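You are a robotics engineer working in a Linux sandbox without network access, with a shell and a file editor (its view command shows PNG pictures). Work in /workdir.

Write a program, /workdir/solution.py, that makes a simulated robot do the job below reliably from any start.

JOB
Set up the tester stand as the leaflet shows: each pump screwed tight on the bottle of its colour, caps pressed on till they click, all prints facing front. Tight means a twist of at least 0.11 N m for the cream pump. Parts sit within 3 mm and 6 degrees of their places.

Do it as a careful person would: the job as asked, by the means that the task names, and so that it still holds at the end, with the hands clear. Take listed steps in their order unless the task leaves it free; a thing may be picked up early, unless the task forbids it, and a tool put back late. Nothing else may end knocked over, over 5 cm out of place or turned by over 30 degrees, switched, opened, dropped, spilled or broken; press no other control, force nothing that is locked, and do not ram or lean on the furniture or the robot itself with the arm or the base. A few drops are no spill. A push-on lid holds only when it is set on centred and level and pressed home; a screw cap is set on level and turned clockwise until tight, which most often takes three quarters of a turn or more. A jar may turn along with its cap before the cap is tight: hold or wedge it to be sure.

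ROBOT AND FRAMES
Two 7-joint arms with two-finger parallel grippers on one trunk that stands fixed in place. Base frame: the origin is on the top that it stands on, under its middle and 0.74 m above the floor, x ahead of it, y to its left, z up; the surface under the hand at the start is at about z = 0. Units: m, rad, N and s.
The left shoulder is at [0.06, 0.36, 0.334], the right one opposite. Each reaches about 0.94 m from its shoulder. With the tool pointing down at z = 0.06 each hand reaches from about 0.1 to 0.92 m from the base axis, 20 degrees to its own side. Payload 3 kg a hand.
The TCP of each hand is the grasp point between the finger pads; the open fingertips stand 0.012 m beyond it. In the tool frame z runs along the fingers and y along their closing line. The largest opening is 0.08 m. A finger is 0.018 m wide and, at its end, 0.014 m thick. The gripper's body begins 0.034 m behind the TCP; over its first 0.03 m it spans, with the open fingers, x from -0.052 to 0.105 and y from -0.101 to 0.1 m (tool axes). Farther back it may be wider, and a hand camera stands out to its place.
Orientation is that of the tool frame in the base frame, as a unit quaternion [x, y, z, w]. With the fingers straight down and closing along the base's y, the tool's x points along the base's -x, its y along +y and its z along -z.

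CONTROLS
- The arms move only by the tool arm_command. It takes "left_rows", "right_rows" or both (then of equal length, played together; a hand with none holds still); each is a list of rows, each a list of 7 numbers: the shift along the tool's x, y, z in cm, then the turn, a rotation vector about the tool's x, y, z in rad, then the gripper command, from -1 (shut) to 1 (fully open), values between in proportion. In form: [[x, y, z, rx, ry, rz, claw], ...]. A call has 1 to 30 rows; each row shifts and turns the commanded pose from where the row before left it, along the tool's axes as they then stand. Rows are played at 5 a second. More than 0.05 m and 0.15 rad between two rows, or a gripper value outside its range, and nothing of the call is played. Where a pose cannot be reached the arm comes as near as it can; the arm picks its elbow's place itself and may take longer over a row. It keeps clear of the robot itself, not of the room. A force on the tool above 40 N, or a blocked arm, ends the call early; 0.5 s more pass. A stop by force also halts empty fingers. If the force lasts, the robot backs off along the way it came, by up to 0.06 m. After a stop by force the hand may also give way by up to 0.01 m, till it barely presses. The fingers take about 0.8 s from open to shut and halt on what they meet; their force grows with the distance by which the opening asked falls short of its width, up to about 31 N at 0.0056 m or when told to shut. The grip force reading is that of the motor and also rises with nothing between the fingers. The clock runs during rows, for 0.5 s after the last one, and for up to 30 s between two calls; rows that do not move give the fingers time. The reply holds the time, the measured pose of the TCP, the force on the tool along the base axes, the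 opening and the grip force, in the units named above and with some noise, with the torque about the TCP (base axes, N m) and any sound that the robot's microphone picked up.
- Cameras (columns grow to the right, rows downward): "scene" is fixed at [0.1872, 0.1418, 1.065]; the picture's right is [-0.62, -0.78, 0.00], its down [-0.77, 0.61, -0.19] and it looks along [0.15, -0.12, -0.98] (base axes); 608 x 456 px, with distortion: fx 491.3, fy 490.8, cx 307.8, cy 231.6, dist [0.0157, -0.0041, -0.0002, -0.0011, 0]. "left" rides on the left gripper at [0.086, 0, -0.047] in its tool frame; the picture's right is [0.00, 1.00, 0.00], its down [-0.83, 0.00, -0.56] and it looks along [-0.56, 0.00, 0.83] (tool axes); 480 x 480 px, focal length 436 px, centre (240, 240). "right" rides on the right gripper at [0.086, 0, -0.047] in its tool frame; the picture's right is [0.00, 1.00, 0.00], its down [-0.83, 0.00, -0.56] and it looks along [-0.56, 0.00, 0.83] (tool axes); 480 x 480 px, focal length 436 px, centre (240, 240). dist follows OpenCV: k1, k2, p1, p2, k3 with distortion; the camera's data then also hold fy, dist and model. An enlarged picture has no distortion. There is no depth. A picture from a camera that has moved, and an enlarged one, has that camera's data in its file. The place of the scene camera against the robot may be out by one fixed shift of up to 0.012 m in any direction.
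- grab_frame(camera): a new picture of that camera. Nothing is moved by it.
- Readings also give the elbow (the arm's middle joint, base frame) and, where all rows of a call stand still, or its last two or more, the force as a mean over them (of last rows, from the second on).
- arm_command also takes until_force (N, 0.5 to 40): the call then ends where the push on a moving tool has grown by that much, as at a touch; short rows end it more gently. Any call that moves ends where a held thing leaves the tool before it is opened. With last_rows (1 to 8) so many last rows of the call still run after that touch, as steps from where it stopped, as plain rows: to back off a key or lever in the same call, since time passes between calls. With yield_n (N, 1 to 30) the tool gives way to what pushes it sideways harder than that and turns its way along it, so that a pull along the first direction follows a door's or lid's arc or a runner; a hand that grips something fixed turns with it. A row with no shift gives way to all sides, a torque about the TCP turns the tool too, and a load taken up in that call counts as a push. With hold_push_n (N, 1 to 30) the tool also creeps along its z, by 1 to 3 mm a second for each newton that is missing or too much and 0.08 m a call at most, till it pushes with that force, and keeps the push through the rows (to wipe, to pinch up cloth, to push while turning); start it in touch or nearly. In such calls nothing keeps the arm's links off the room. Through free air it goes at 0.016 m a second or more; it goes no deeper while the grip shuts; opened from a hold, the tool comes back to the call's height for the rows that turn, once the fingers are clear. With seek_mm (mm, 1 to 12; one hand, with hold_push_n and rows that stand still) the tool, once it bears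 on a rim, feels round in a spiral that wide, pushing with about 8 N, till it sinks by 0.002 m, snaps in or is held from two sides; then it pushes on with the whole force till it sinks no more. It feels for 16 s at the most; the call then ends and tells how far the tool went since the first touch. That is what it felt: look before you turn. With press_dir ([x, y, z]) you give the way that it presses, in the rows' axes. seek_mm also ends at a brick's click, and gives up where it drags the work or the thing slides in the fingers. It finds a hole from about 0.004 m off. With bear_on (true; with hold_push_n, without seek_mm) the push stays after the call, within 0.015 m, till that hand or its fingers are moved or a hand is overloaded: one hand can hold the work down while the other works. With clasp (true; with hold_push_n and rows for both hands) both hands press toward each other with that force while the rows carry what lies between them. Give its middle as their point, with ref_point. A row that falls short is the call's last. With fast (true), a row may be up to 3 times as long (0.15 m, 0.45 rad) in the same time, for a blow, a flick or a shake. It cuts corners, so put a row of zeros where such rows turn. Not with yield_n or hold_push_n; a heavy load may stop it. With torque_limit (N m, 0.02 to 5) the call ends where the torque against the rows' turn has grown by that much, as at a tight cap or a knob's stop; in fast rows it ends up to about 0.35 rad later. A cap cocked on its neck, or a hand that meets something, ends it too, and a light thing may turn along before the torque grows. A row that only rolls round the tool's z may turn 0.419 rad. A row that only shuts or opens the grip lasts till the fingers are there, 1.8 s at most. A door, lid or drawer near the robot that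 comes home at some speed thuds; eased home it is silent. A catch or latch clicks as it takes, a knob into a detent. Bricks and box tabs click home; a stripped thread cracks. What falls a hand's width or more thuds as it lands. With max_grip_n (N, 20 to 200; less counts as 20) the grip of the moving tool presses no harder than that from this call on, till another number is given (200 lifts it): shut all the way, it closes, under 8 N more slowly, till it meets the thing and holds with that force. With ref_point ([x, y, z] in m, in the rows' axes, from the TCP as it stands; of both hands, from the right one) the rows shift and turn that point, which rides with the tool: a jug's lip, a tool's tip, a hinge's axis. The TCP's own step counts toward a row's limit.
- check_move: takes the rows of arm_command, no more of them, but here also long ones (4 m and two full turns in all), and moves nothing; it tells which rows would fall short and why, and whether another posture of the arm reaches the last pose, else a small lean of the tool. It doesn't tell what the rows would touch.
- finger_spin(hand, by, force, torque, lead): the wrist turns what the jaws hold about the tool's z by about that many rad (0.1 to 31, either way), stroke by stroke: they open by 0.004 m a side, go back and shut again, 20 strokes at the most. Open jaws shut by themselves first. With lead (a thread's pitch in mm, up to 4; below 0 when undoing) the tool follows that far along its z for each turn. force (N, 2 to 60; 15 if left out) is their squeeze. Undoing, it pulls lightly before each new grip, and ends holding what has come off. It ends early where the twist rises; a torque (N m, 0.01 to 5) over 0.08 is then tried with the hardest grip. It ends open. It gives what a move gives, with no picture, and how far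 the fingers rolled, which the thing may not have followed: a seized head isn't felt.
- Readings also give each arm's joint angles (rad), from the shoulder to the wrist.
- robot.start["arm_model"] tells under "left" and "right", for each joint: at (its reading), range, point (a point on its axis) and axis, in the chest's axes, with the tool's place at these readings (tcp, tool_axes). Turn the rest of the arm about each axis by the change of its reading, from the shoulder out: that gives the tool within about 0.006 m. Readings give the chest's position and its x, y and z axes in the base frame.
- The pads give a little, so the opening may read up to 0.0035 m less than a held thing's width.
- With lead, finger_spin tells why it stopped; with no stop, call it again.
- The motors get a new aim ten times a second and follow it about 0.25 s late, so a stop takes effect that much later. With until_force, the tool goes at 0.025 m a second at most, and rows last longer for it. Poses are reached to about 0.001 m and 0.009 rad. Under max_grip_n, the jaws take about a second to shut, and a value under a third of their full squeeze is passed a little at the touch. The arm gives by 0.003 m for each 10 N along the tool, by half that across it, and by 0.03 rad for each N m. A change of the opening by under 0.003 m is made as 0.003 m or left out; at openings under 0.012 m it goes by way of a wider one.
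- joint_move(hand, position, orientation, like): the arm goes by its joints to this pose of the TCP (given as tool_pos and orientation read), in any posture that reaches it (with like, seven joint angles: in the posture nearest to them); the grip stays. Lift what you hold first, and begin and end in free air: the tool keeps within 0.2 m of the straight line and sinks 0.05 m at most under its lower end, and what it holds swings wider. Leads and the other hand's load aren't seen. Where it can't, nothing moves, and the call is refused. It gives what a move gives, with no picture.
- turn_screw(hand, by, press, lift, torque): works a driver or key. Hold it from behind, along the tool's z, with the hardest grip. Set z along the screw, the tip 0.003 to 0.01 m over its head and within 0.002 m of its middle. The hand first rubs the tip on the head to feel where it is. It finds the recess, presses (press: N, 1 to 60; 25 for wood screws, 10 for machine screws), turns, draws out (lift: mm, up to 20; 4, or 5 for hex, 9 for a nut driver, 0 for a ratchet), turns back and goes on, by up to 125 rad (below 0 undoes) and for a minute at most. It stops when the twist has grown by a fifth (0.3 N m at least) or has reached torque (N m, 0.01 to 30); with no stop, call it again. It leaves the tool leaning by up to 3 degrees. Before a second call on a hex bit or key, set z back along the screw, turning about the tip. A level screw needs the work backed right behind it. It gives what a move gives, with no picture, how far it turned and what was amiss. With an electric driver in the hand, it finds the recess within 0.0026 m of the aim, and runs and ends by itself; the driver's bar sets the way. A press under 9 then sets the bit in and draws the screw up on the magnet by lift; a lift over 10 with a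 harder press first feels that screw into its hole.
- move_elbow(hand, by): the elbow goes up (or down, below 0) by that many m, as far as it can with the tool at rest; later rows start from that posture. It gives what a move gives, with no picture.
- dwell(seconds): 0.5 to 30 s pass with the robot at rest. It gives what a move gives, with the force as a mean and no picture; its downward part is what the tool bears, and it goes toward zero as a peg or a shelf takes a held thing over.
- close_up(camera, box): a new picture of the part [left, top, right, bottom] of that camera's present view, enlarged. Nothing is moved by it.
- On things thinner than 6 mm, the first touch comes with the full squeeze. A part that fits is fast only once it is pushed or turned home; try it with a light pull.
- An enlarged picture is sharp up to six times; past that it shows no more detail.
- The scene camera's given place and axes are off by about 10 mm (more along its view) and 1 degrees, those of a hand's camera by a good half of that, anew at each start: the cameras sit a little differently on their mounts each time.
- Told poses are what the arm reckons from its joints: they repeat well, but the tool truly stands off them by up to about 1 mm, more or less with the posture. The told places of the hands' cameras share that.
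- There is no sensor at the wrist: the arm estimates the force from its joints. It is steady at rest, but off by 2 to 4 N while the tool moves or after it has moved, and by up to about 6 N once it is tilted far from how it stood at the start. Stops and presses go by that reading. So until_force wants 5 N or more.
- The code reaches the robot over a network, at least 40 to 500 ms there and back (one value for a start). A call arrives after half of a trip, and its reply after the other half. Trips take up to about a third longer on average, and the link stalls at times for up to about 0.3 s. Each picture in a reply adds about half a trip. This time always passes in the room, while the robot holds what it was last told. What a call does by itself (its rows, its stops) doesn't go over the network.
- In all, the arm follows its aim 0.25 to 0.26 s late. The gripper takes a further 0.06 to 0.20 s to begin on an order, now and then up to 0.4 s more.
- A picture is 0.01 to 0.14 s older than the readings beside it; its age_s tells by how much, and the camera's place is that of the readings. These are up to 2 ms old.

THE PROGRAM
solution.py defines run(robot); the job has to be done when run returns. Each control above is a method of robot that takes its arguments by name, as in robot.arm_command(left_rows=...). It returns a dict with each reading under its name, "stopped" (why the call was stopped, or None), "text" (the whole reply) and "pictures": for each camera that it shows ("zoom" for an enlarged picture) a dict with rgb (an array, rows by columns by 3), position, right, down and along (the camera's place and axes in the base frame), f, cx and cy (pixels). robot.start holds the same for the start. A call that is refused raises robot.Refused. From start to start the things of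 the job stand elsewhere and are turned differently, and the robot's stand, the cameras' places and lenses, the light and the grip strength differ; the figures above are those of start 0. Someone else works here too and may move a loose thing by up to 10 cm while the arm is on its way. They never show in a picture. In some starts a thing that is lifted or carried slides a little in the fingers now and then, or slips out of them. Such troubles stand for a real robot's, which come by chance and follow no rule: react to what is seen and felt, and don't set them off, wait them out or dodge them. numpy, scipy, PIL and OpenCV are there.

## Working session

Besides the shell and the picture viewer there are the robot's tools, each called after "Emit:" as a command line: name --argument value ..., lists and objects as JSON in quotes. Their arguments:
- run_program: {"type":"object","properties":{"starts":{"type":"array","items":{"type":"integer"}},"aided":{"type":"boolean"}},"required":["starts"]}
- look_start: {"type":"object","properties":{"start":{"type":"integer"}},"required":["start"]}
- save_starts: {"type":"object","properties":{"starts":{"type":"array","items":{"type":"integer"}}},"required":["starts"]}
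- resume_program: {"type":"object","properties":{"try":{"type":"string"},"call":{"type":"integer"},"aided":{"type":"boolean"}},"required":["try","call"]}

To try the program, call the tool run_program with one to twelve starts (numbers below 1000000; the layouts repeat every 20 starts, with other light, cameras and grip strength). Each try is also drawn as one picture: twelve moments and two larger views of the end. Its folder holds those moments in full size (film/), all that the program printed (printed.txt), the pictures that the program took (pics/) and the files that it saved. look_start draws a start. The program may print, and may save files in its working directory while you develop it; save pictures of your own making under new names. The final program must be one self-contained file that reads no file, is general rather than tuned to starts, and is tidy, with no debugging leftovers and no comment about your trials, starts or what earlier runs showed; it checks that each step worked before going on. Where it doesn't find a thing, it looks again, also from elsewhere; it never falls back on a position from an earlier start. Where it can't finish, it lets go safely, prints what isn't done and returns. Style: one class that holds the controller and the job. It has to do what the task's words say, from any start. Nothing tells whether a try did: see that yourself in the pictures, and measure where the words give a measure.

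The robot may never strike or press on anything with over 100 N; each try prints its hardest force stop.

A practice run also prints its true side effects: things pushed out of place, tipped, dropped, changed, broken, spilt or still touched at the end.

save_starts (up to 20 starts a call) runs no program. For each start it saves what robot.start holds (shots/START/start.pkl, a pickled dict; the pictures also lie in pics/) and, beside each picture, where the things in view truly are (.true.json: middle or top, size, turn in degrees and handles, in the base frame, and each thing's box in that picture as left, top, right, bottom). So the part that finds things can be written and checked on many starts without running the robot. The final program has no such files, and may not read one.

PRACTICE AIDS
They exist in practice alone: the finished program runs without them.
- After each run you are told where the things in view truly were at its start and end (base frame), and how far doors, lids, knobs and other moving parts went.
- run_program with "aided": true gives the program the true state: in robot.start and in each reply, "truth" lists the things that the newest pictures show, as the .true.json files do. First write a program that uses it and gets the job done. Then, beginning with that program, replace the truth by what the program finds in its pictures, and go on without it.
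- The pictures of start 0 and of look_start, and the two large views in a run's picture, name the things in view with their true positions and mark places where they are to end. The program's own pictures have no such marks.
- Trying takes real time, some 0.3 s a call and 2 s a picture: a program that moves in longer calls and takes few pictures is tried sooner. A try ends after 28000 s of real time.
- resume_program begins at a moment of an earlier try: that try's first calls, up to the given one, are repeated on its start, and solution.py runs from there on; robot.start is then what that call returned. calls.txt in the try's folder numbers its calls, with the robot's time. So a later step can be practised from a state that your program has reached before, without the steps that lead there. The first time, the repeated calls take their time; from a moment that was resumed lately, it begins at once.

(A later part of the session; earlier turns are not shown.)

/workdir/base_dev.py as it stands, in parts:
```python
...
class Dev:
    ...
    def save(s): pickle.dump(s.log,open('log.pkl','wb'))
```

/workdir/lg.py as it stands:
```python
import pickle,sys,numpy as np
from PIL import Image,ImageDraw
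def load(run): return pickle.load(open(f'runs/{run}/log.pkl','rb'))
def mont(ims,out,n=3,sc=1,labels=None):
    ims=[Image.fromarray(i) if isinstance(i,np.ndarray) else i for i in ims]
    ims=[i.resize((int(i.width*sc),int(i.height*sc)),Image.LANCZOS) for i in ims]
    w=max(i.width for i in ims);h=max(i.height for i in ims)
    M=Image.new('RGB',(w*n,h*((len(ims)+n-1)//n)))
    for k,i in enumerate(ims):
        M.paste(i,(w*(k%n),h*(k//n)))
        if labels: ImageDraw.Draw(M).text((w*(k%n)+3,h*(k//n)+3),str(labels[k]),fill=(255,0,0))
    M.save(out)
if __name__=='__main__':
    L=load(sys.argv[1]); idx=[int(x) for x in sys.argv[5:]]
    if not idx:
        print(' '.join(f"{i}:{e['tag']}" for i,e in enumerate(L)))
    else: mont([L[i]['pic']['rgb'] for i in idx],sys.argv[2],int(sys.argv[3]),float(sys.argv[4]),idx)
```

View /workdir/pics/a.png

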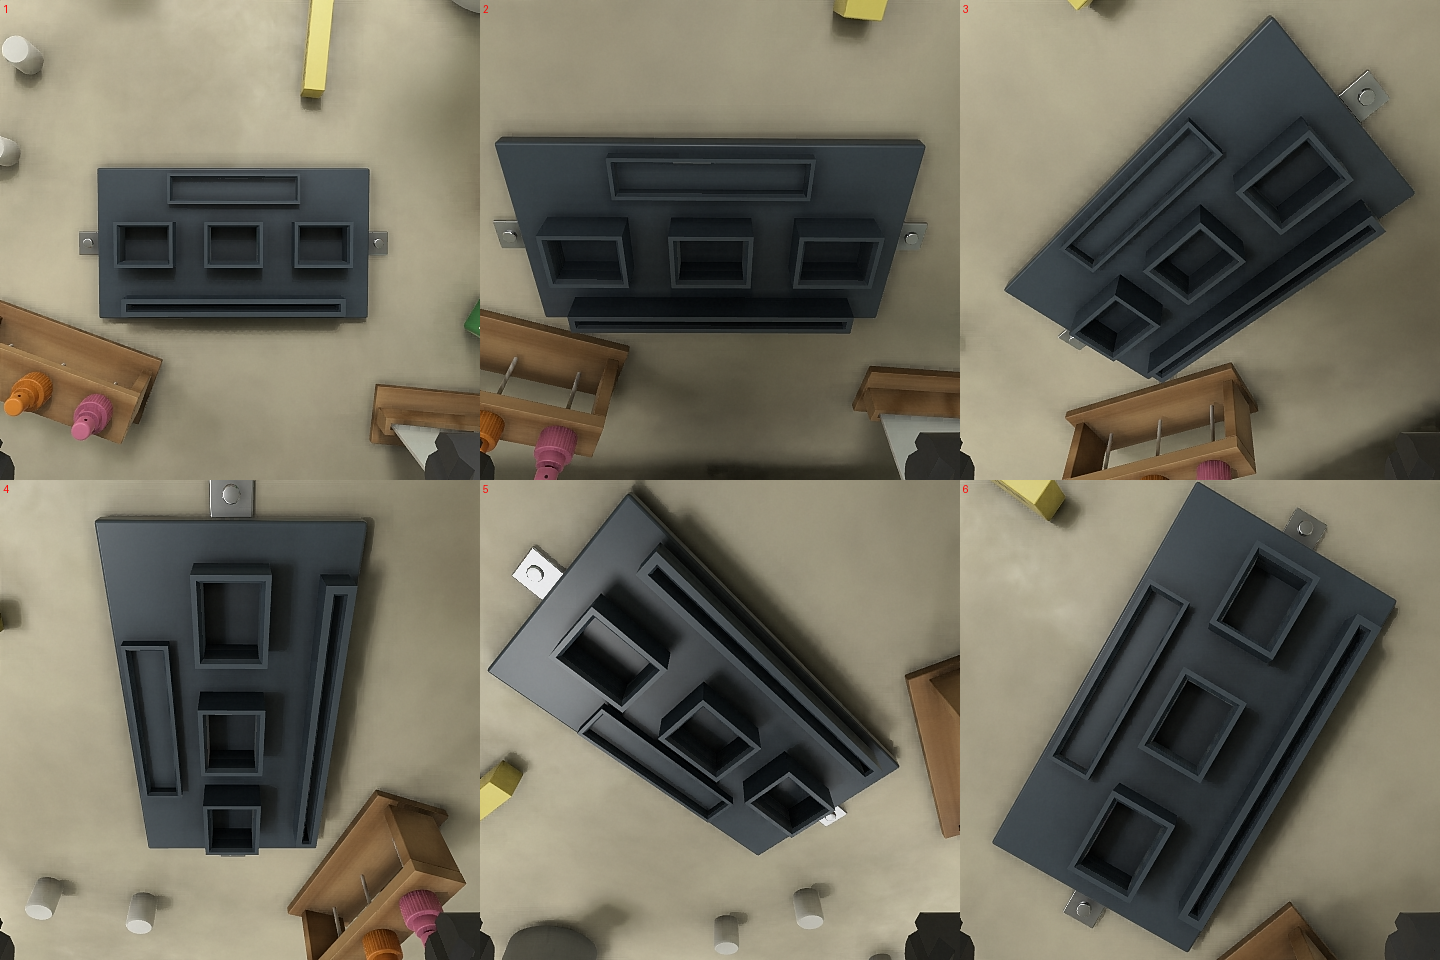

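```bash
cd /workdir; python3 lg.py 004_start0 pics/a.png 3 1 15 16 17 18 27 29;  python3 lg.py 004_start0 pics/b.png 3 1 30 31 33 35 36 37; python3 lg.py 004_start0 pics/c.png 3 1 38 39 43 49 51 55
```

```text
(no output)
```

View /workdir/pics/a.png

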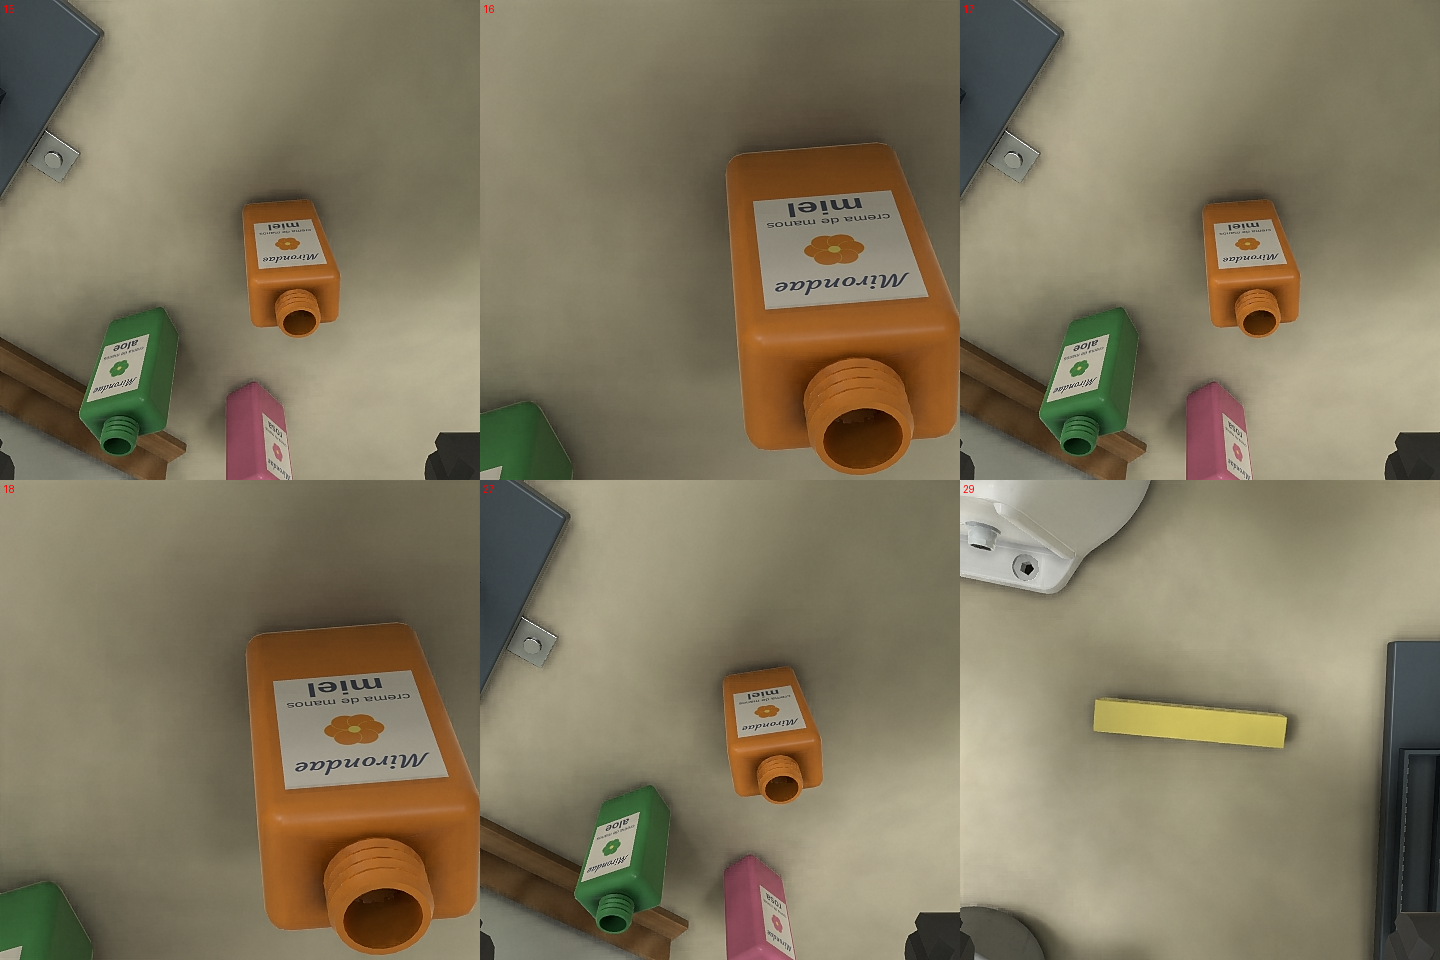

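View /workdir/pics/b.png

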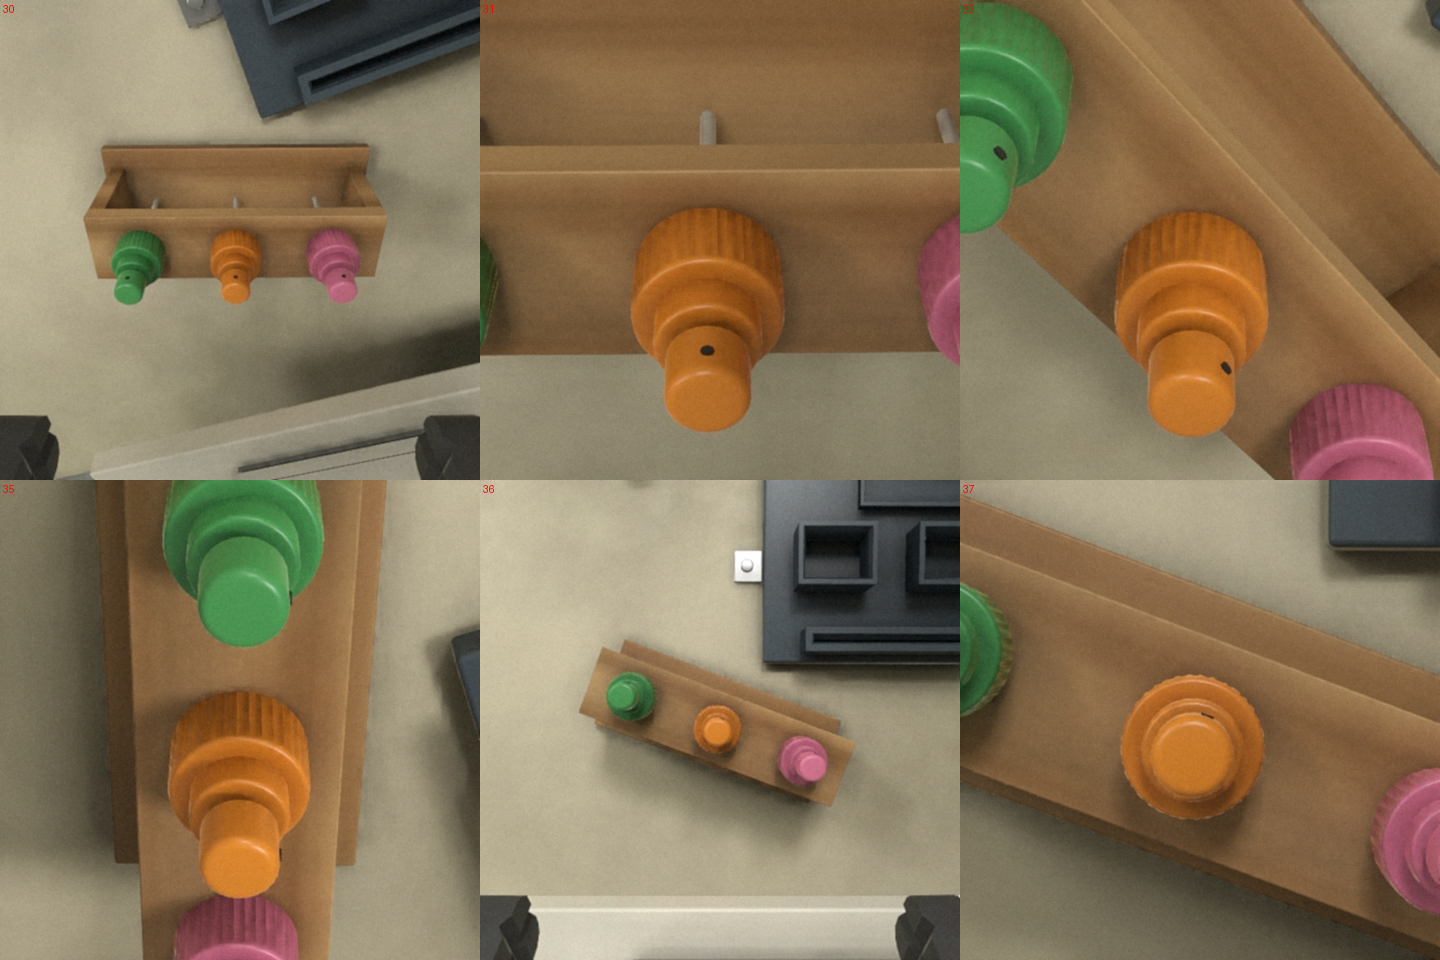

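View /workdir/pics/c.png

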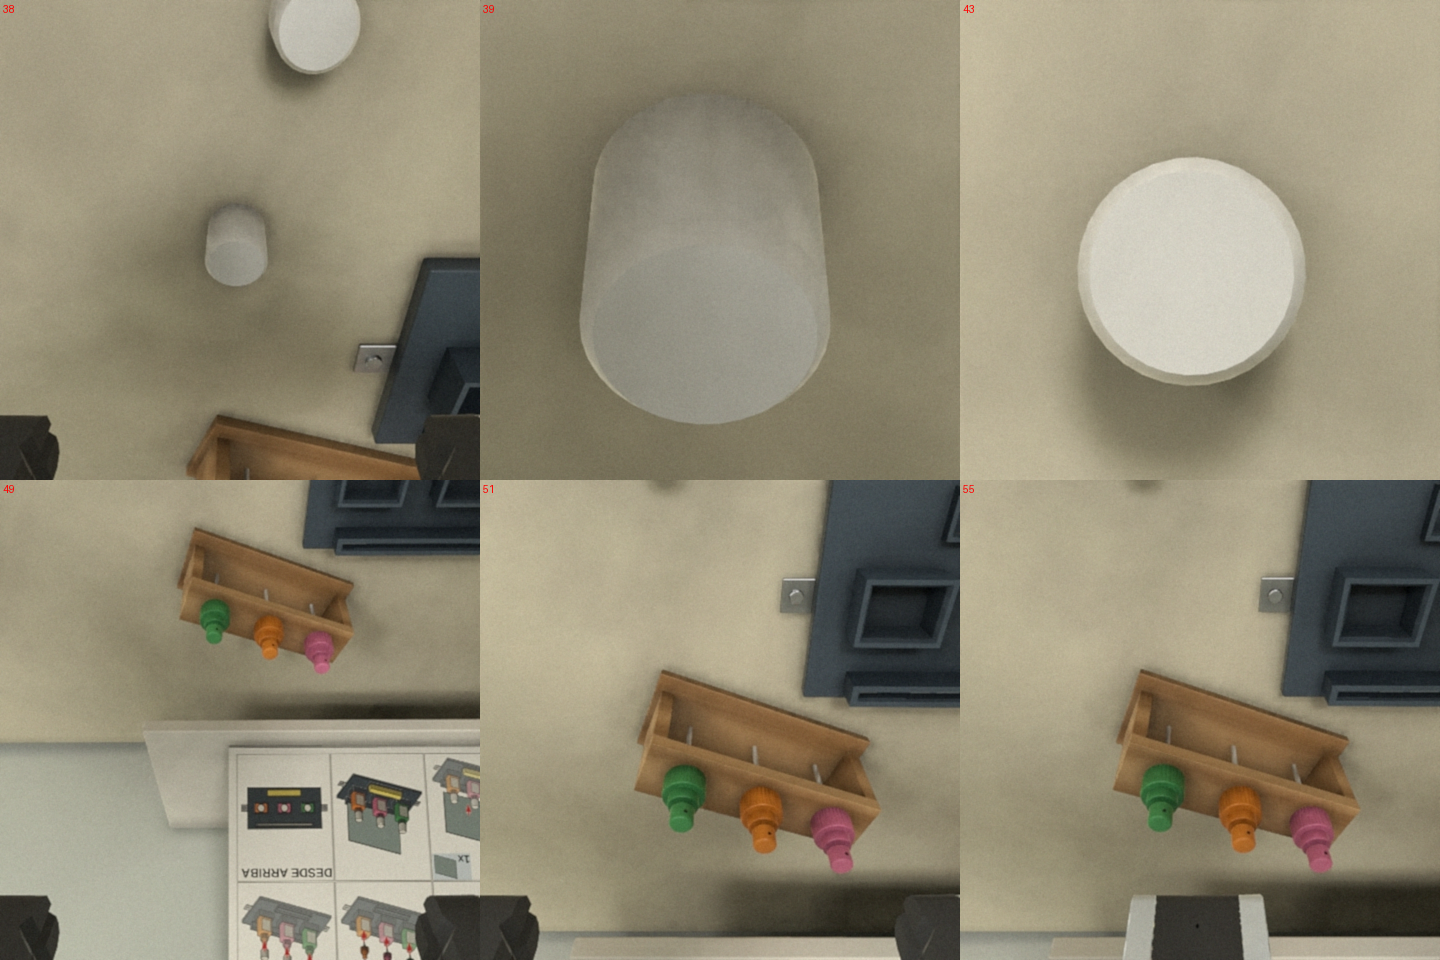

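```bash
cd /workdir; python3 - <<'E'
import lg,numpy as np
L=lg.load('004_start0')
for i,e in enumerate(L):
    if e['cam']=='scene' or e['tag'].endswith('z'): continue
    h=e['cam'];l=e['last']
    print(i,e['tag'],h,l[h+'_tool_pos'],l[h+'_joint angles'],l['stopped'])
E
python3 - <<'E'
import pickle,numpy as np
for s in (0,1,4):
  d=pickle.load(open(f'/workdir/shots/{s}/start.pkl','rb'))
  for h in('left','right'):
    m=d['arm_model'][h]; P=np.array(m['point']);print(h,np.round(np.linalg.norm(np.diff(np.vstack([P,m['tcp']]),axis=0),axis=1),4))
E
```

```text
1 stand left [0.3867, 0.0994, 0.3752] [0.166, -0.133, 0.351, 2.073, 0.302, 1.688, 0.459] None
2 stand left [0.2607, 0.1, 0.2357] [0.375, -0.644, 0.599, 2.862, 0.45, 0.885, 0.581] None
3 stand left [0.2897, 0.1705, 0.2359] [0.447, -0.695, 0.281, 2.955, 0.237, 0.883, -0.279] None
4 stand left [0.3601, 0.1994, 0.2355] [0.471, -0.506, 0.023, 2.845, 0.012, 0.801, -1.087] None
5 stand left [0.4306, 0.1708, 0.2361] [0.599, -0.257, -0.131, 2.625, -0.042, 0.764, -1.854] None
6 stand left [0.3768, 0.0702, 0.2247] [0.618, 0.108, 0.183, 2.19, -0.147, 1.384, -0.175] None
7 stand left [0.2907, 0.0295, 0.2358] [0.593, -0.309, 0.38, 2.655, 0.155, 0.789, 1.632] None
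8 stand left [0.3594, -0.0167, 0.2606] [-0.466, -0.447, 1.321, 2.368, 0.539, 0.96, 2.068] None
9 stand left [0.3947, 0.1006, 0.2256] [-0.419, 0.089, 0.97, 2.271, 0.22, 1.299, 0.459] None
15 bottle left [0.2892, 0.3133, 0.2043] [-0.766, -1.569, 1.161, 3.033, 1.143, 1.67, 0.03] None
17 bottle left [0.2891, 0.3133, 0.2043] [-0.764, -1.569, 1.161, 3.033, 1.143, 1.67, 0.03] None
19 bottle left [0.2891, 0.3133, 0.2043] [-0.764, -1.569, 1.161, 3.033, 1.143, 1.67, 0.03] None
21 bottle left [0.29, 0.3185, 0.2063] [-0.778, -1.546, 1.145, 3.032, 1.122, 1.649, -0.065] None
23 bottle left [0.29, 0.3185, 0.2063] [-0.777, -1.546, 1.147, 3.032, 1.122, 1.649, -0.063] None
25 card left [0.29, 0.3185, 0.2063] [-0.777, -1.546, 1.147, 3.032, 1.122, 1.649, -0.063] None
26 card left [0.29, 0.3185, 0.2063] [-0.777, -1.546, 1.147, 3.032, 1.122, 1.649, -0.063] None
27 block left [0.29, 0.3185, 0.2063] [-0.777, -1.546, 1.147, 3.032, 1.122, 1.649, -0.063] None
28 block left [0.2884, 0.3178, 0.2062] [-0.784, -1.587, 1.159, 3.032, 1.136, 1.686, -0.105] None
29 block left [0.1529, 0.1586, 0.2287] [0.134, -1.312, 1.194, 2.82, 0.686, 1.651, -1.124] None
30 rack right [0.4252, -0.0479, 0.2384] [0.33, -0.077, 0.375, 2.419, 0.042, 0.792, 1.044] None
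32 rack right [0.4285, -0.1001, 0.2376] [0.351, -0.159, 0.264, 2.512, 0.063, 0.782, 0.044] None
34 rack right [0.4574, -0.1375, 0.2545] [0.361, -0.171, 0.148, 2.48, 0.033, 0.831, -0.738] None
36 rack right [0.516, -0.0698, 0.2642] [0.353, 0.346, 0.14, 1.754, 0.206, 1.541, 0.438] None
38 cap right [0.2435, -0.1289, 0.134] [0.351, -0.387, 0.728, 3.026, 0.586, 0.482, 0.506] None
40 cap right [0.255, -0.1522, 0.1326] [0.106, -0.499, 0.977, 3.033, 0.827, 0.56, -0.764] None
42 cap right [0.3072, -0.1295, 0.1502] [-0.562, -0.056, 1.178, 2.602, 0.405, 1.07, 0.319] None
44 stand right [0.2597, 0.1006, 0.2359] [-0.426, -0.459, 1.548, 2.314, 0.586, 0.927, 0.737] None
45 stand right [0.2892, 0.0292, 0.2359] [-0.112, -0.351, 1.15, 2.494, 0.44, 0.841, -0.072] None
46 stand right [0.3602, -0.0, 0.2355] [-0.129, -0.176, 1.004, 2.449, 0.208, 0.801, -0.843] None
47 stand right [0.4303, 0.0297, 0.2366] [-0.141, 0.159, 0.967, 2.215, -0.178, 0.846, -1.421] None
48 stand right [0.3776, 0.1303, 0.2246] [0.524, 0.665, 0.634, 1.484, -0.319, 1.672, 0.164] None
49 leaflet right [0.2986, -0.1004, 0.3998] [0.298, -0.915, 0.522, 2.648, 0.248, 1.103, 0.606] None
50 leaflet right [0.2998, 0.0503, 0.3489] [0.089, -0.572, 0.981, 2.428, 0.164, 0.857, 0.942] None
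51 fingers right [0.3507, -0.1004, 0.2498] [0.138, -0.436, 0.607, 2.679, 0.326, 0.852, 0.478] None
53 fingers right [0.3513, -0.0995, 0.2498] [0.136, -0.433, 0.609, 2.676, 0.325, 0.852, 0.48] None
54 fingers right [0.3513, -0.0995, 0.2498] [0.136, -0.433, 0.609, 2.676, 0.325, 0.852, 0.48] None
55 fingers right [0.3513, -0.0995, 0.2498] [0.136, -0.433, 0.609, 2.676, 0.325, 0.852, 0.48] None
left [0.     0.316  0.0825 0.3928 0.     0.1385 0.1   ]
right [0.     0.3161 0.0824 0.3928 0.     0.1385 0.1   ]
left [0.     0.316  0.0825 0.3928 0.     0.1386 0.1   ]
right [0.     0.316  0.0825 0.3928 0.     0.1385 0.1   ]
left [0.     0.3161 0.0824 0.3928 0.     0.1386 0.1   ]
right [0.     0.3161 0.0825 0.3928 0.     0.1385 0.1   ]
```

View /workdir/runs/004_start0/film.png

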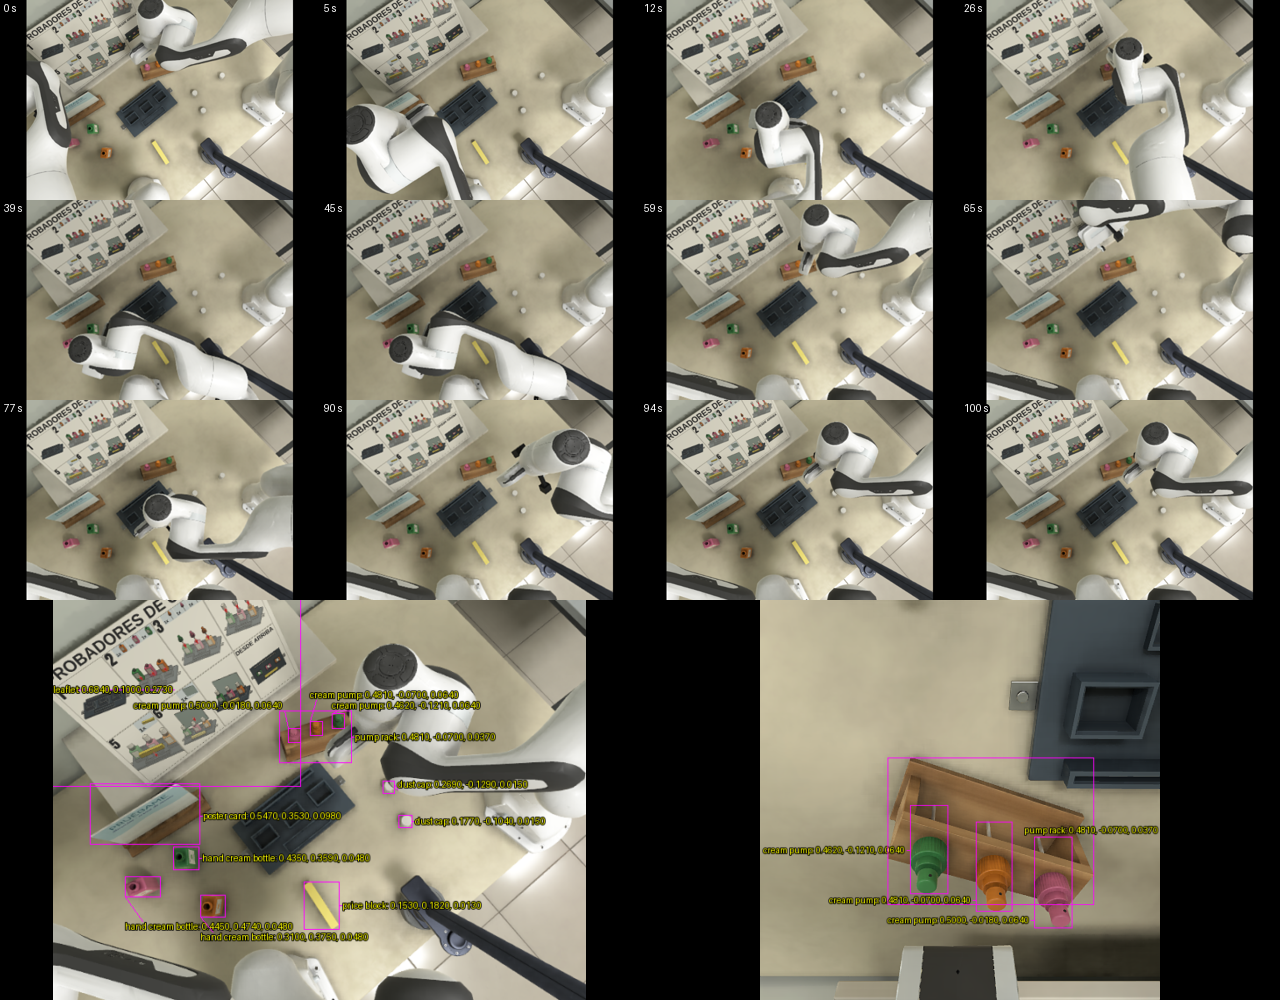

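```bash
cd /workdir; cat > vis.py <<'E'
import numpy as np, cv2
from scipy.spatial.transform import Rotation as Rot
def Rz(a): c,s=np.cos(a),np.sin(a); return np.array([[c,-s,0],[s,c,0],[0,0,1.]])
class Cam:
    def __init__(s,pic,corr=np.zeros(6)):
        s.pic=pic; s.rgb=pic['rgb']
        s.R0=np.array([pic['right'],pic['down'],pic['along']],float).T
        u,_,v=np.linalg.svd(s.R0); s.R0=u@v
        s.p0=np.array(pic['position'],float); s.set(corr)
        s.f=np.array([pic['f'],pic.get('fy',pic['f'])]); s.c=np.array([pic['cx'],pic['cy']])-OFF
        s.dist=np.array(pic['dist']) if 'dist' in pic else None
        s.img=cv2.GaussianBlur(np.log(s.rgb.astype(np.float32)+20),(0,0),0.7)
    def set(s,corr):
        s.p=s.p0+s.R0@corr[:3]; s.R=s.R0@Rot.from_rotvec(corr[3:6]).as_matrix()
    def proj(s,X):
        d=(X-s.p)@s.R; xy=d[...,:2]/np.maximum(d[...,2:],1e-3)
        if s.dist is not None:
            k1,k2,p1,p2,k3=s.dist; x,y=xy[...,0],xy[...,1]; r2=np.minimum(x*x+y*y,1.5); g=1+r2*(k1+r2*(k2+r2*k3))
            xy=np.stack([x*g+2*p1*x*y+p2*(r2+2*x*x),y*g+p1*(r2+2*y*y)+2*p2*x*y],-1)
        return xy*s.f+s.c
    def ray(s,uv):
        xy=(np.array(uv,float)-s.c)/s.f
        if s.dist is not None:
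            xy=cv2.undistortPoints(xy.reshape(-1,1,2),np.eye(3),s.dist).reshape(xy.shape)
        d=np.concatenate([xy,np.ones_like(xy[...,:1])],-1)@s.R.T
        return d/np.linalg.norm(d,axis=-1,keepdims=True)
    def onz(s,uv,z):
        d=s.ray(uv); return s.p+d*((z-s.p[2])/d[...,2:])
OFF=0.5
def sample(img,uv):
    sh=uv.shape[:-1]; m=uv.reshape(sh[0],-1,2).astype(np.float32)
    return cv2.remap(img,m,None,cv2.INTER_LINEAR,borderMode=cv2.BORDER_REPLICATE).reshape(*sh,-1)
def blocked(C,P,boxes,eps=3e-4):
    d=C-P; d=np.where(np.abs(d)<1e-9,1e-9,d); lo=boxes[:,0]+eps; hi=boxes[:,1]-eps
    t1=(lo[None]-P[:,None])/d[:,None]; t2=(hi[None]-P[:,None])/d[:,None]
    a=np.minimum(t1,t2).max(-1); b=np.maximum(t1,t2).min(-1)
    return ((a<b)&(b>0)&(a<1)).any(1)
def search(cam,P,T,rng,minG=0.012):
    p=cam.proj(P); t=cam.proj(P+T*1e-3)-p; t/=np.linalg.norm(t,axis=1,keepdims=True)+1e-12; n=np.stack([t[:,1],-t[:,0]],1)
    k=np.arange(-rng-1.5,rng+1.51,0.5)
    uv=p[:,None,None]+n[:,None,None]*k[None,:,None,None]+t[:,None,None]*np.array([-3,-1.5,0,1.5,3])[None,None,:,None]
    pr=sample(cam.img,uv).mean(2); g=np.linalg.norm(pr[:,2:]-pr[:,:-2],axis=-1); kk=k[1:-1]
    pk=(g[:,1:-1]>=g[:,:-2])&(g[:,1:-1]>=g[:,2:]); sc=np.sqrt(g[:,1:-1])*pk*np.exp(-0.5*(kk[1:-1]/rng)**2)
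    i=sc.argmax(1)+1; r=np.arange(len(P)); a,b,c=g[r,i-1],g[r,i],g[r,i+1]
    off=kk[i]+0.25*(a-c)/np.minimum(a-2*b+c,-1e-9)
    h,w=cam.img.shape[:2]
    ok=(sc.max(1)>0)&(b>minG)&(p[:,0]>4)&(p[:,0]<w-5)&(p[:,1]>4)&(p[:,1]<h-5)
    return p+n*off[:,None],n,ok,b
def rect(cx,cy,hx,hy,z):
    c=[(cx-hx,cy-hy,z),(cx+hx,cy-hy,z),(cx+hx,cy+hy,z),(cx-hx,cy+hy,z)]
    return [(c[i],c[(i+1)%4]) for i in range(4)]
def draw(cam,P,col=(255,0,0),im=None,sc=2):
    if im is None: im=cv2.resize(cam.rgb,None,fx=sc,fy=sc,interpolation=cv2.INTER_CUBIC)
    for u in ((cam.proj(P)+0.5)*sc-0.5):
        if np.abs(u).max()<5000: cv2.circle(im,(int(round(u[0]*16)),int(round(u[1]*16))),12,col,-1,cv2.LINE_AA,4)
    return im
E
cat > fitstand.py <<'E'
import lg,numpy as np,sys
from vis import *
from scipy.optimize import least_squares
L=lg.load('004_start0')
# stand frame: x to the right seen from the front, y to the back
G=dict(W=135,D=75,H=8,pitch=85,sy=0,six=23.5,siy=17.5,sox=27.5,soy=21.5,sh=34,py=-52,pix=61.5,piy=11.5,pox=65,poy=15,ph=16,cy=60,cix=101.5,ciy=3.5,cox=106,coy=7.5,ch=32)
keys=list(G)
def model(g):
    g={k:v/1000 for k,v in zip(keys,g)}
    E=rect(0,0,g['W'],g['D'],g['H']); B=[[(-g['W'],-g['D'],0),(g['W'],g['D'],g['H'])]]
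    E+=rect(0,0,g['W'],g['D'],0)
    wells=[(i*g['pitch'],g['sy'],g['six'],g['siy'],g['sox'],g['soy'],g['sh']) for i in(-1,0,1)]+[(0,g['py'],g['pix'],g['piy'],g['pox'],g['poy'],g['ph']),(0,g['cy'],g['cix'],g['ciy'],g['cox'],g['coy'],g['ch'])]
    for x,y,ix,iy,ox,oy,h in wells:
        E+=rect(x,y,ix,iy,h)+rect(x,y,ox,oy,h)+rect(x,y,ox,oy,g['H'])
        B+=[[(x-ox,y-oy,0),(x+ox,y-iy,h)],[(x-ox,y+iy,0),(x+ox,y+oy,h)],[(x-ox,y-oy,0),(x-ix,y+oy,h)],[(x+ix,y-oy,0),(x+ox,y+oy,h)]]
    return np.array(E),np.array(B)
E0,_=model([G[k] for k in keys]); ns=np.maximum(1,(np.linalg.norm(E0[:,1]-E0[:,0],axis=1)/0.006).astype(int))
ei=np.repeat(np.arange(len(E0)),ns); ef=np.concatenate([(np.arange(n)+1)/(n+1) for n in ns])
def pts(g):
    E,B=model(g); P=E[ei,0]+(E[ei,1]-E[ei,0])*ef[:,None]; T=E[ei,1]-E[ei,0]; return P,T/np.linalg.norm(T,axis=1,keepdims=True),B
idx=list(range(1,15))+list(range(44,49))
cams=[Cam(L[i]['pic']) for i in idx]; side=[0 if L[i]['cam']=='left' else 1 for i in idx]
c=cams[0].onz(np.array([[99,168],[370,168],[367,317],[99,317]]),0.008);print(c)
x=np.r_[c.mean(0)[:2],-np.pi/2,np.zeros(12),[G[k] for k in keys]]
def setc(x):
    for c,s in zip(cams,side): c.set(x[3+6*s:9+6*s])
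for it,(rng,outer,free) in enumerate([(20,1,0),(14,1,0),(10,1,1),(6,1,1),(4,0,1),(4,0,1),(3,0,1),(2,0,1),(2,0,1),(1.5,0,1),(1.5,0,1)]):
    setc(x); P,T,B=pts(x[15:]); R=Rz(x[2]); t=np.r_[x[:2],0]; obs=[]
    for c in cams:
        Cl=(c.p-t)@R; v=~blocked(Cl,P,B)
        if outer:
            out=np.cross(T,[0,0,1.]); facing=((Cl-P)*out).sum(1)>0
            v&=((ei<4)&~facing)|((ei>=4)&(ei<8)&facing)
        j=np.nonzero(v)[0]; q,n,ok,g=search(c,P[j]@R.T+t,T[j]@R.T,rng*c.f[0]/436)
        obs.append((j[ok],q[ok],n[ok]))
    x0=x.copy()
    def res(x):
        setc(x); P,T,B=pts(x[15:]); W=P@Rz(x[2]).T+np.r_[x[:2],0]
        r=[((c.proj(W[j])-q)*n).sum(1)*436/c.f[0] for c,(j,q,n) in zip(cams,obs)]
        return np.concatenate(r+[(x[15:]-x0[15:])*(0.3 if free else 100),x[3:15]*30])
    s=least_squares(res,x,loss='soft_l1' if it<6 else 'cauchy',f_scale=0.5,x_scale='jac',max_nfev=15); x=s.x
    print(it,np.median(np.abs(s.fun)),len(s.fun))
print(x[:3],x[3:9].round(4),x[9:15].round(4)); print({k:round(float(v),2) for k,v in zip(keys,x[15:])})
np.save('fit0.npy',x); setc(x); ims=[]
P,T,B=pts(x[15:]); W=P@Rz(x[2]).T+np.r_[x[:2],0]
for c,(j,q,n),i in zip(cams,obs,idx):
    r=((c.proj(W[j])-q)*n).sum(1); print(i,np.median(np.abs(r)).round(2),np.linalg.lstsq(n,r,rcond=None)[0].round(2),end='; ')
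    ims.append(draw(c,W[j]))
lg.mont([ims[2],ims[16]],'pics/a.png',2,0.8)
E
time python3 fitstand.py
```

```text
[[ 0.28485378 -0.04580781  0.008     ]
 [ 0.28529006  0.2329212   0.008     ]
 [ 0.43982582  0.23158782  0.008     ]
 [ 0.43949996 -0.04820255  0.008     ]]
0 2.283564270272322 1921
1 0.8915388536691806 1622
2 0.487834185064132 1779
3 0.3960813305216636 1920
4 0.3755176570397414 10105
5 0.29820359568162946 10107
6 0.22357022509834182 9771
7 0.2085231977419632 9759
8 0.20699342581081717 9754
9 0.20572991383648992 9715
10 0.20572584335860877 9709
[ 0.3599145   0.09958754 -1.57263093] [ 0.0039 -0.0017  0.0145  0.001   0.0074  0.0003] [ 0.0007 -0.0054  0.0021 -0.007   0.0028 -0.0001]
{'W': 134.18, 'D': 74.46, 'H': 11.73, 'pitch': 84.88, 'sy': -0.0, 'six': 24.45, 'siy': 18.46, 'sox': 27.6, 'soy': 21.63, 'sh': 36.01, 'py': -52.56, 'pix': 61.9, 'piy': 13.34, 'pox': 64.47, 'poy': 13.34, 'ph': 20.15, 'cy': 59.85, 'cix': 101.82, 'ciy': 3.74, 'cox': 106.49, 'coy': 8.43, 'ch': 34.0}
1 0.19 [-0.02 -0.03]; 2 0.21 [0.04 0.07]; 3 0.19 [-0.34  0.03]; 4 0.28 [ 0.24 -0.05]; 5 0.2 [ 0.26 -0.04]; 6 0.09 [-0.16  0.14]; 7 0.19 [-0.01  0.18]; 8 0.13 [-0.05 -0.12]; 9 0.15 [0.02 0.02]; 10 0.17 [0.13 0.12]; 11 0.27 [0.19 0.28]; 12 0.25 [ 0.12 -0.03]; 13 0.26 [0.14 0.02]; 14 0.25 [0.04 0.1 ]; 44 0.52 [-0.4  -0.55]; 45 0.24 [ 0.11 -0.03]; 46 0.4 [-0.27  0.5 ]; 47 0.61 [-0.4   0.66]; 48 0.3 [0.26 0.12]; 
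real	0m5.072s
user	0m8.203s
sys	0m0.239s
```

View /workdir/pics/a.png

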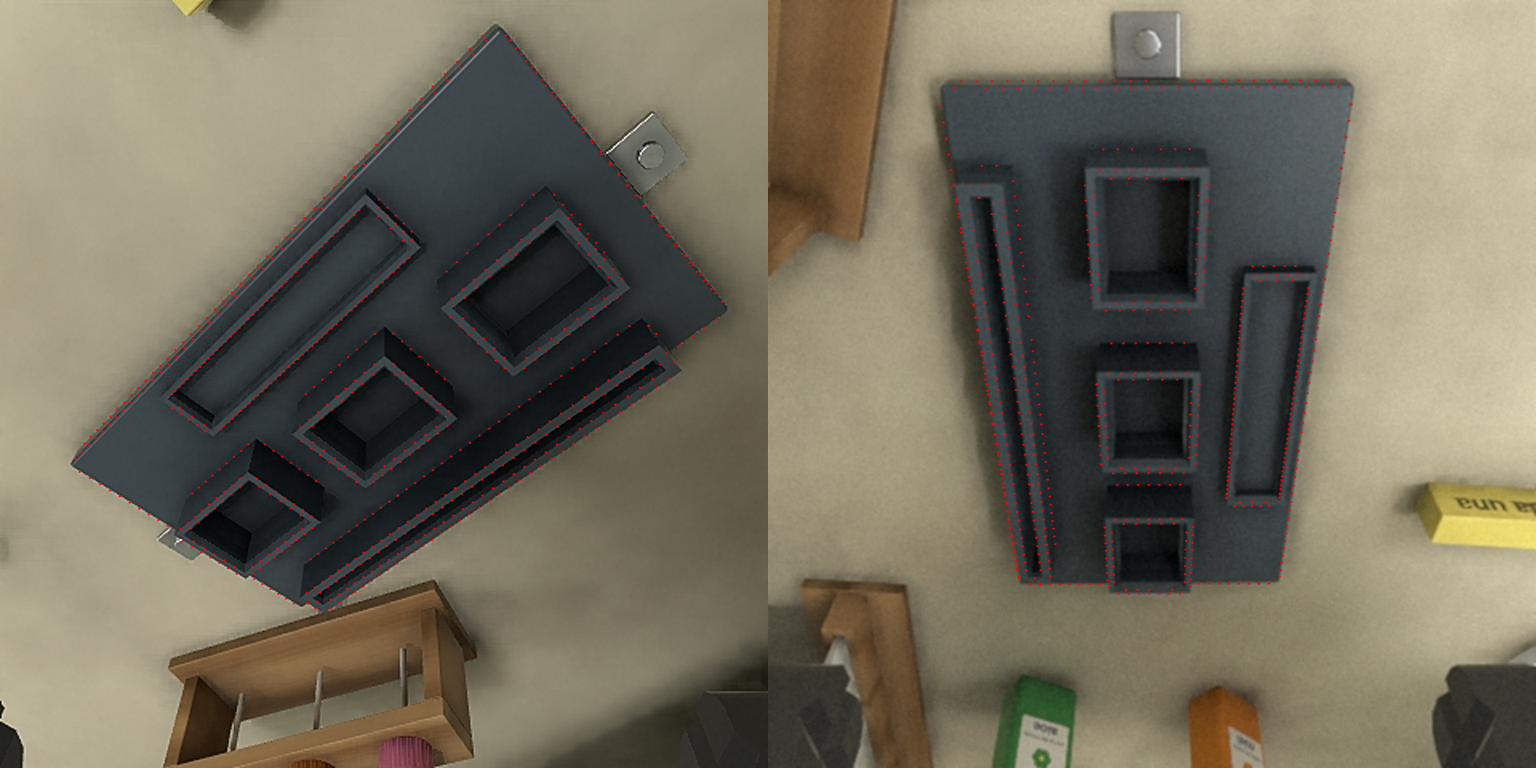

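```bash
cd /workdir; sed -i 's/np.log(s.rgb.astype(np.float32)+20),(0,0),0.7)/s.rgb.astype(np.float32)\/100,(0,0),0.6)/' vis.py
sed -i 's/^G=dict.*/G=dict(W=135,D=75,H=12,pitch=85,sy=0,six=24,siy=18,sox=28,soy=22,sh=36,py=-52,pix=62,piy=12,pox=65,poy=15,ph=20,cy=60,cix=102,ciy=3.5,cox=107,coy=8.5,ch=34)/' fitstand.py
sed -i 's/^for it,(rng,outer,free) in enumerate.*/x[:15]=np.load("fit0.npy")[:15]\nfor it,(rng,outer,free) in enumerate([(2,0,0),(2,0,0),(1.5,0,1),(1.5,0,1),(1.5,0,1),(1.5,0,1),(1.5,0,1),(1.5,0,1)]):/; s/lg.mont(.*/lg.mont([ims[10],ims[11]],"pics\/a.png",2,0.8)/' fitstand.py; python3 fitstand.py
```

```text
[[ 0.28485378 -0.04580781  0.008     ]
 [ 0.28529006  0.2329212   0.008     ]
 [ 0.43982582  0.23158782  0.008     ]
 [ 0.43949996 -0.04820255  0.008     ]]
0 0.2791854440383959 10161
1 0.27467877253832707 10196
2 0.24715705354024525 10148
3 0.21963287358691722 10177
4 0.2098701069790612 9888
5 0.20895037701114505 9891
6 0.19966829651969029 9891
7 0.19754779453371205 9891
[ 0.35991838  0.09958479 -1.57277091] [ 0.0039 -0.0017  0.0145  0.001   0.0073  0.0004] [ 0.0006 -0.0051  0.0022 -0.006   0.0028  0.0001]
{'W': 134.16, 'D': 74.43, 'H': 11.78, 'pitch': 84.85, 'sy': -0.0, 'six': 24.47, 'siy': 18.47, 'sox': 27.58, 'soy': 21.62, 'sh': 36.03, 'py': -52.57, 'pix': 61.89, 'piy': 13.33, 'pox': 64.45, 'poy': 13.33, 'ph': 20.19, 'cy': 59.84, 'cix': 101.84, 'ciy': 3.77, 'cox': 106.47, 'coy': 8.42, 'ch': 34.03}
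1 0.19 [ 0.   -0.05]; 2 0.19 [0.03 0.07]; 3 0.17 [-0.35  0.03]; 4 0.3 [0.25 0.03]; 5 0.19 [ 0.24 -0.  ]; 6 0.09 [-0.16  0.15]; 7 0.18 [-0.    0.17]; 8 0.12 [-0.05 -0.12]; 9 0.18 [-0.01  0.02]; 10 0.13 [0.12 0.09]; 11 0.22 [0.17 0.26]; 12 0.19 [ 0.11 -0.05]; 13 0.21 [0.14 0.01]; 14 0.2 [0.03 0.08]; 44 0.46 [-0.34 -0.49]; 45 0.18 [0.14 0.03]; 46 0.41 [-0.29  0.51]; 47 0.5 [-0.34  0.57]; 48 0.23 [0.27 0.19]; 
```

View /workdir/pics/a.png

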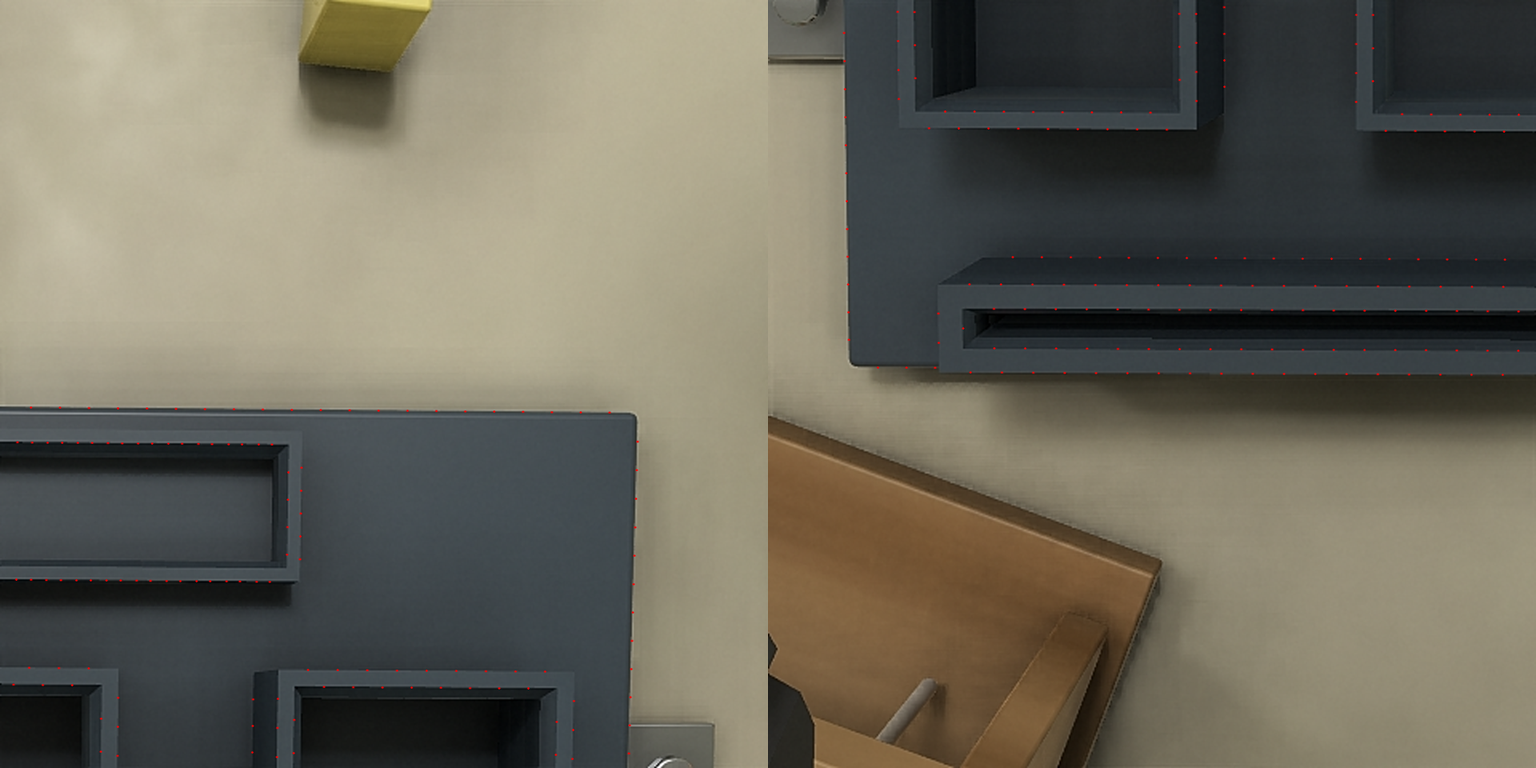

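```bash
cd /workdir; sed -i 's/py=-52,/py=-54,/' fitstand.py; python3 fitstand.py | tail -3 | head -2; cat > room.py <<'E'
import pickle,json,numpy as np,lg
from vis import *
x=np.load('fit0.npy')
# orthographic top views in the leaflet's frame from the scene pictures
ims=[];lab=[]
for s in range(20):
    d=pickle.load(open(f'shots/{s}/start.pkl','rb')); t=json.load(open(f'shots/{s}/pics/000_scene.true.json'))['things']
    L=[a for a in t if a['name']=='leaflet'][0]; c=Cam(d['pictures']['scene'])
    R=Rz(np.radians(L['yaw'])); g=np.stack(np.meshgrid(np.arange(-1.1,0.9,0.005),np.arange(0.25,-1.0,-0.005)),-1)
    P=np.concatenate([g,np.zeros_like(g[...,:1])],-1)@R.T+np.r_[L['centre'][:2],0]
    im=cv2.remap(c.rgb,c.proj(P).astype(np.float32),None,cv2.INTER_LINEAR)
    def px(u,v): return (int((u+1.1)/0.005),int((0.25-v)/0.005))
    cv2.rectangle(im,px(-.135,-.324+.075),px(.135,-.324-.075),(255,0,0),1)
    cv2.line(im,px(-1.1,.116),px(.9,.116),(0,0,255),1)
    cv2.line(im,px(-.8,.25),px(-.8,-1),(0,0,255),1)
    for b in ([0.06,.36,0],[0.06,-.36,0],[0,0,0]):
        q=(np.array(b)-np.r_[L['centre'][:2],0])@R; cv2.circle(im,px(*q[:2]),3,(255,0,255),-1)
    ims.append(im);lab.append(s)
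lg.mont(ims,'pics/a.png',4,1,lab)
E
python3 room.py
```

```text
[ 0.35993384  0.09957766 -1.57267937] [ 0.0039 -0.0017  0.0146  0.001   0.0072  0.0004] [ 0.0006 -0.0051  0.0024 -0.0063  0.0029 -0.    ]
{'W': 134.09, 'D': 74.39, 'H': 11.81, 'pitch': 84.82, 'sy': -0.01, 'six': 24.46, 'siy': 18.47, 'sox': 27.58, 'soy': 21.61, 'sh': 36.03, 'py': -53.89, 'pix': 61.87, 'piy': 12.01, 'pox': 64.46, 'poy': 14.59, 'ph': 20.17, 'cy': 59.8, 'cix': 101.79, 'ciy': 3.77, 'cox': 106.42, 'coy': 8.42, 'ch': 34.04}
```

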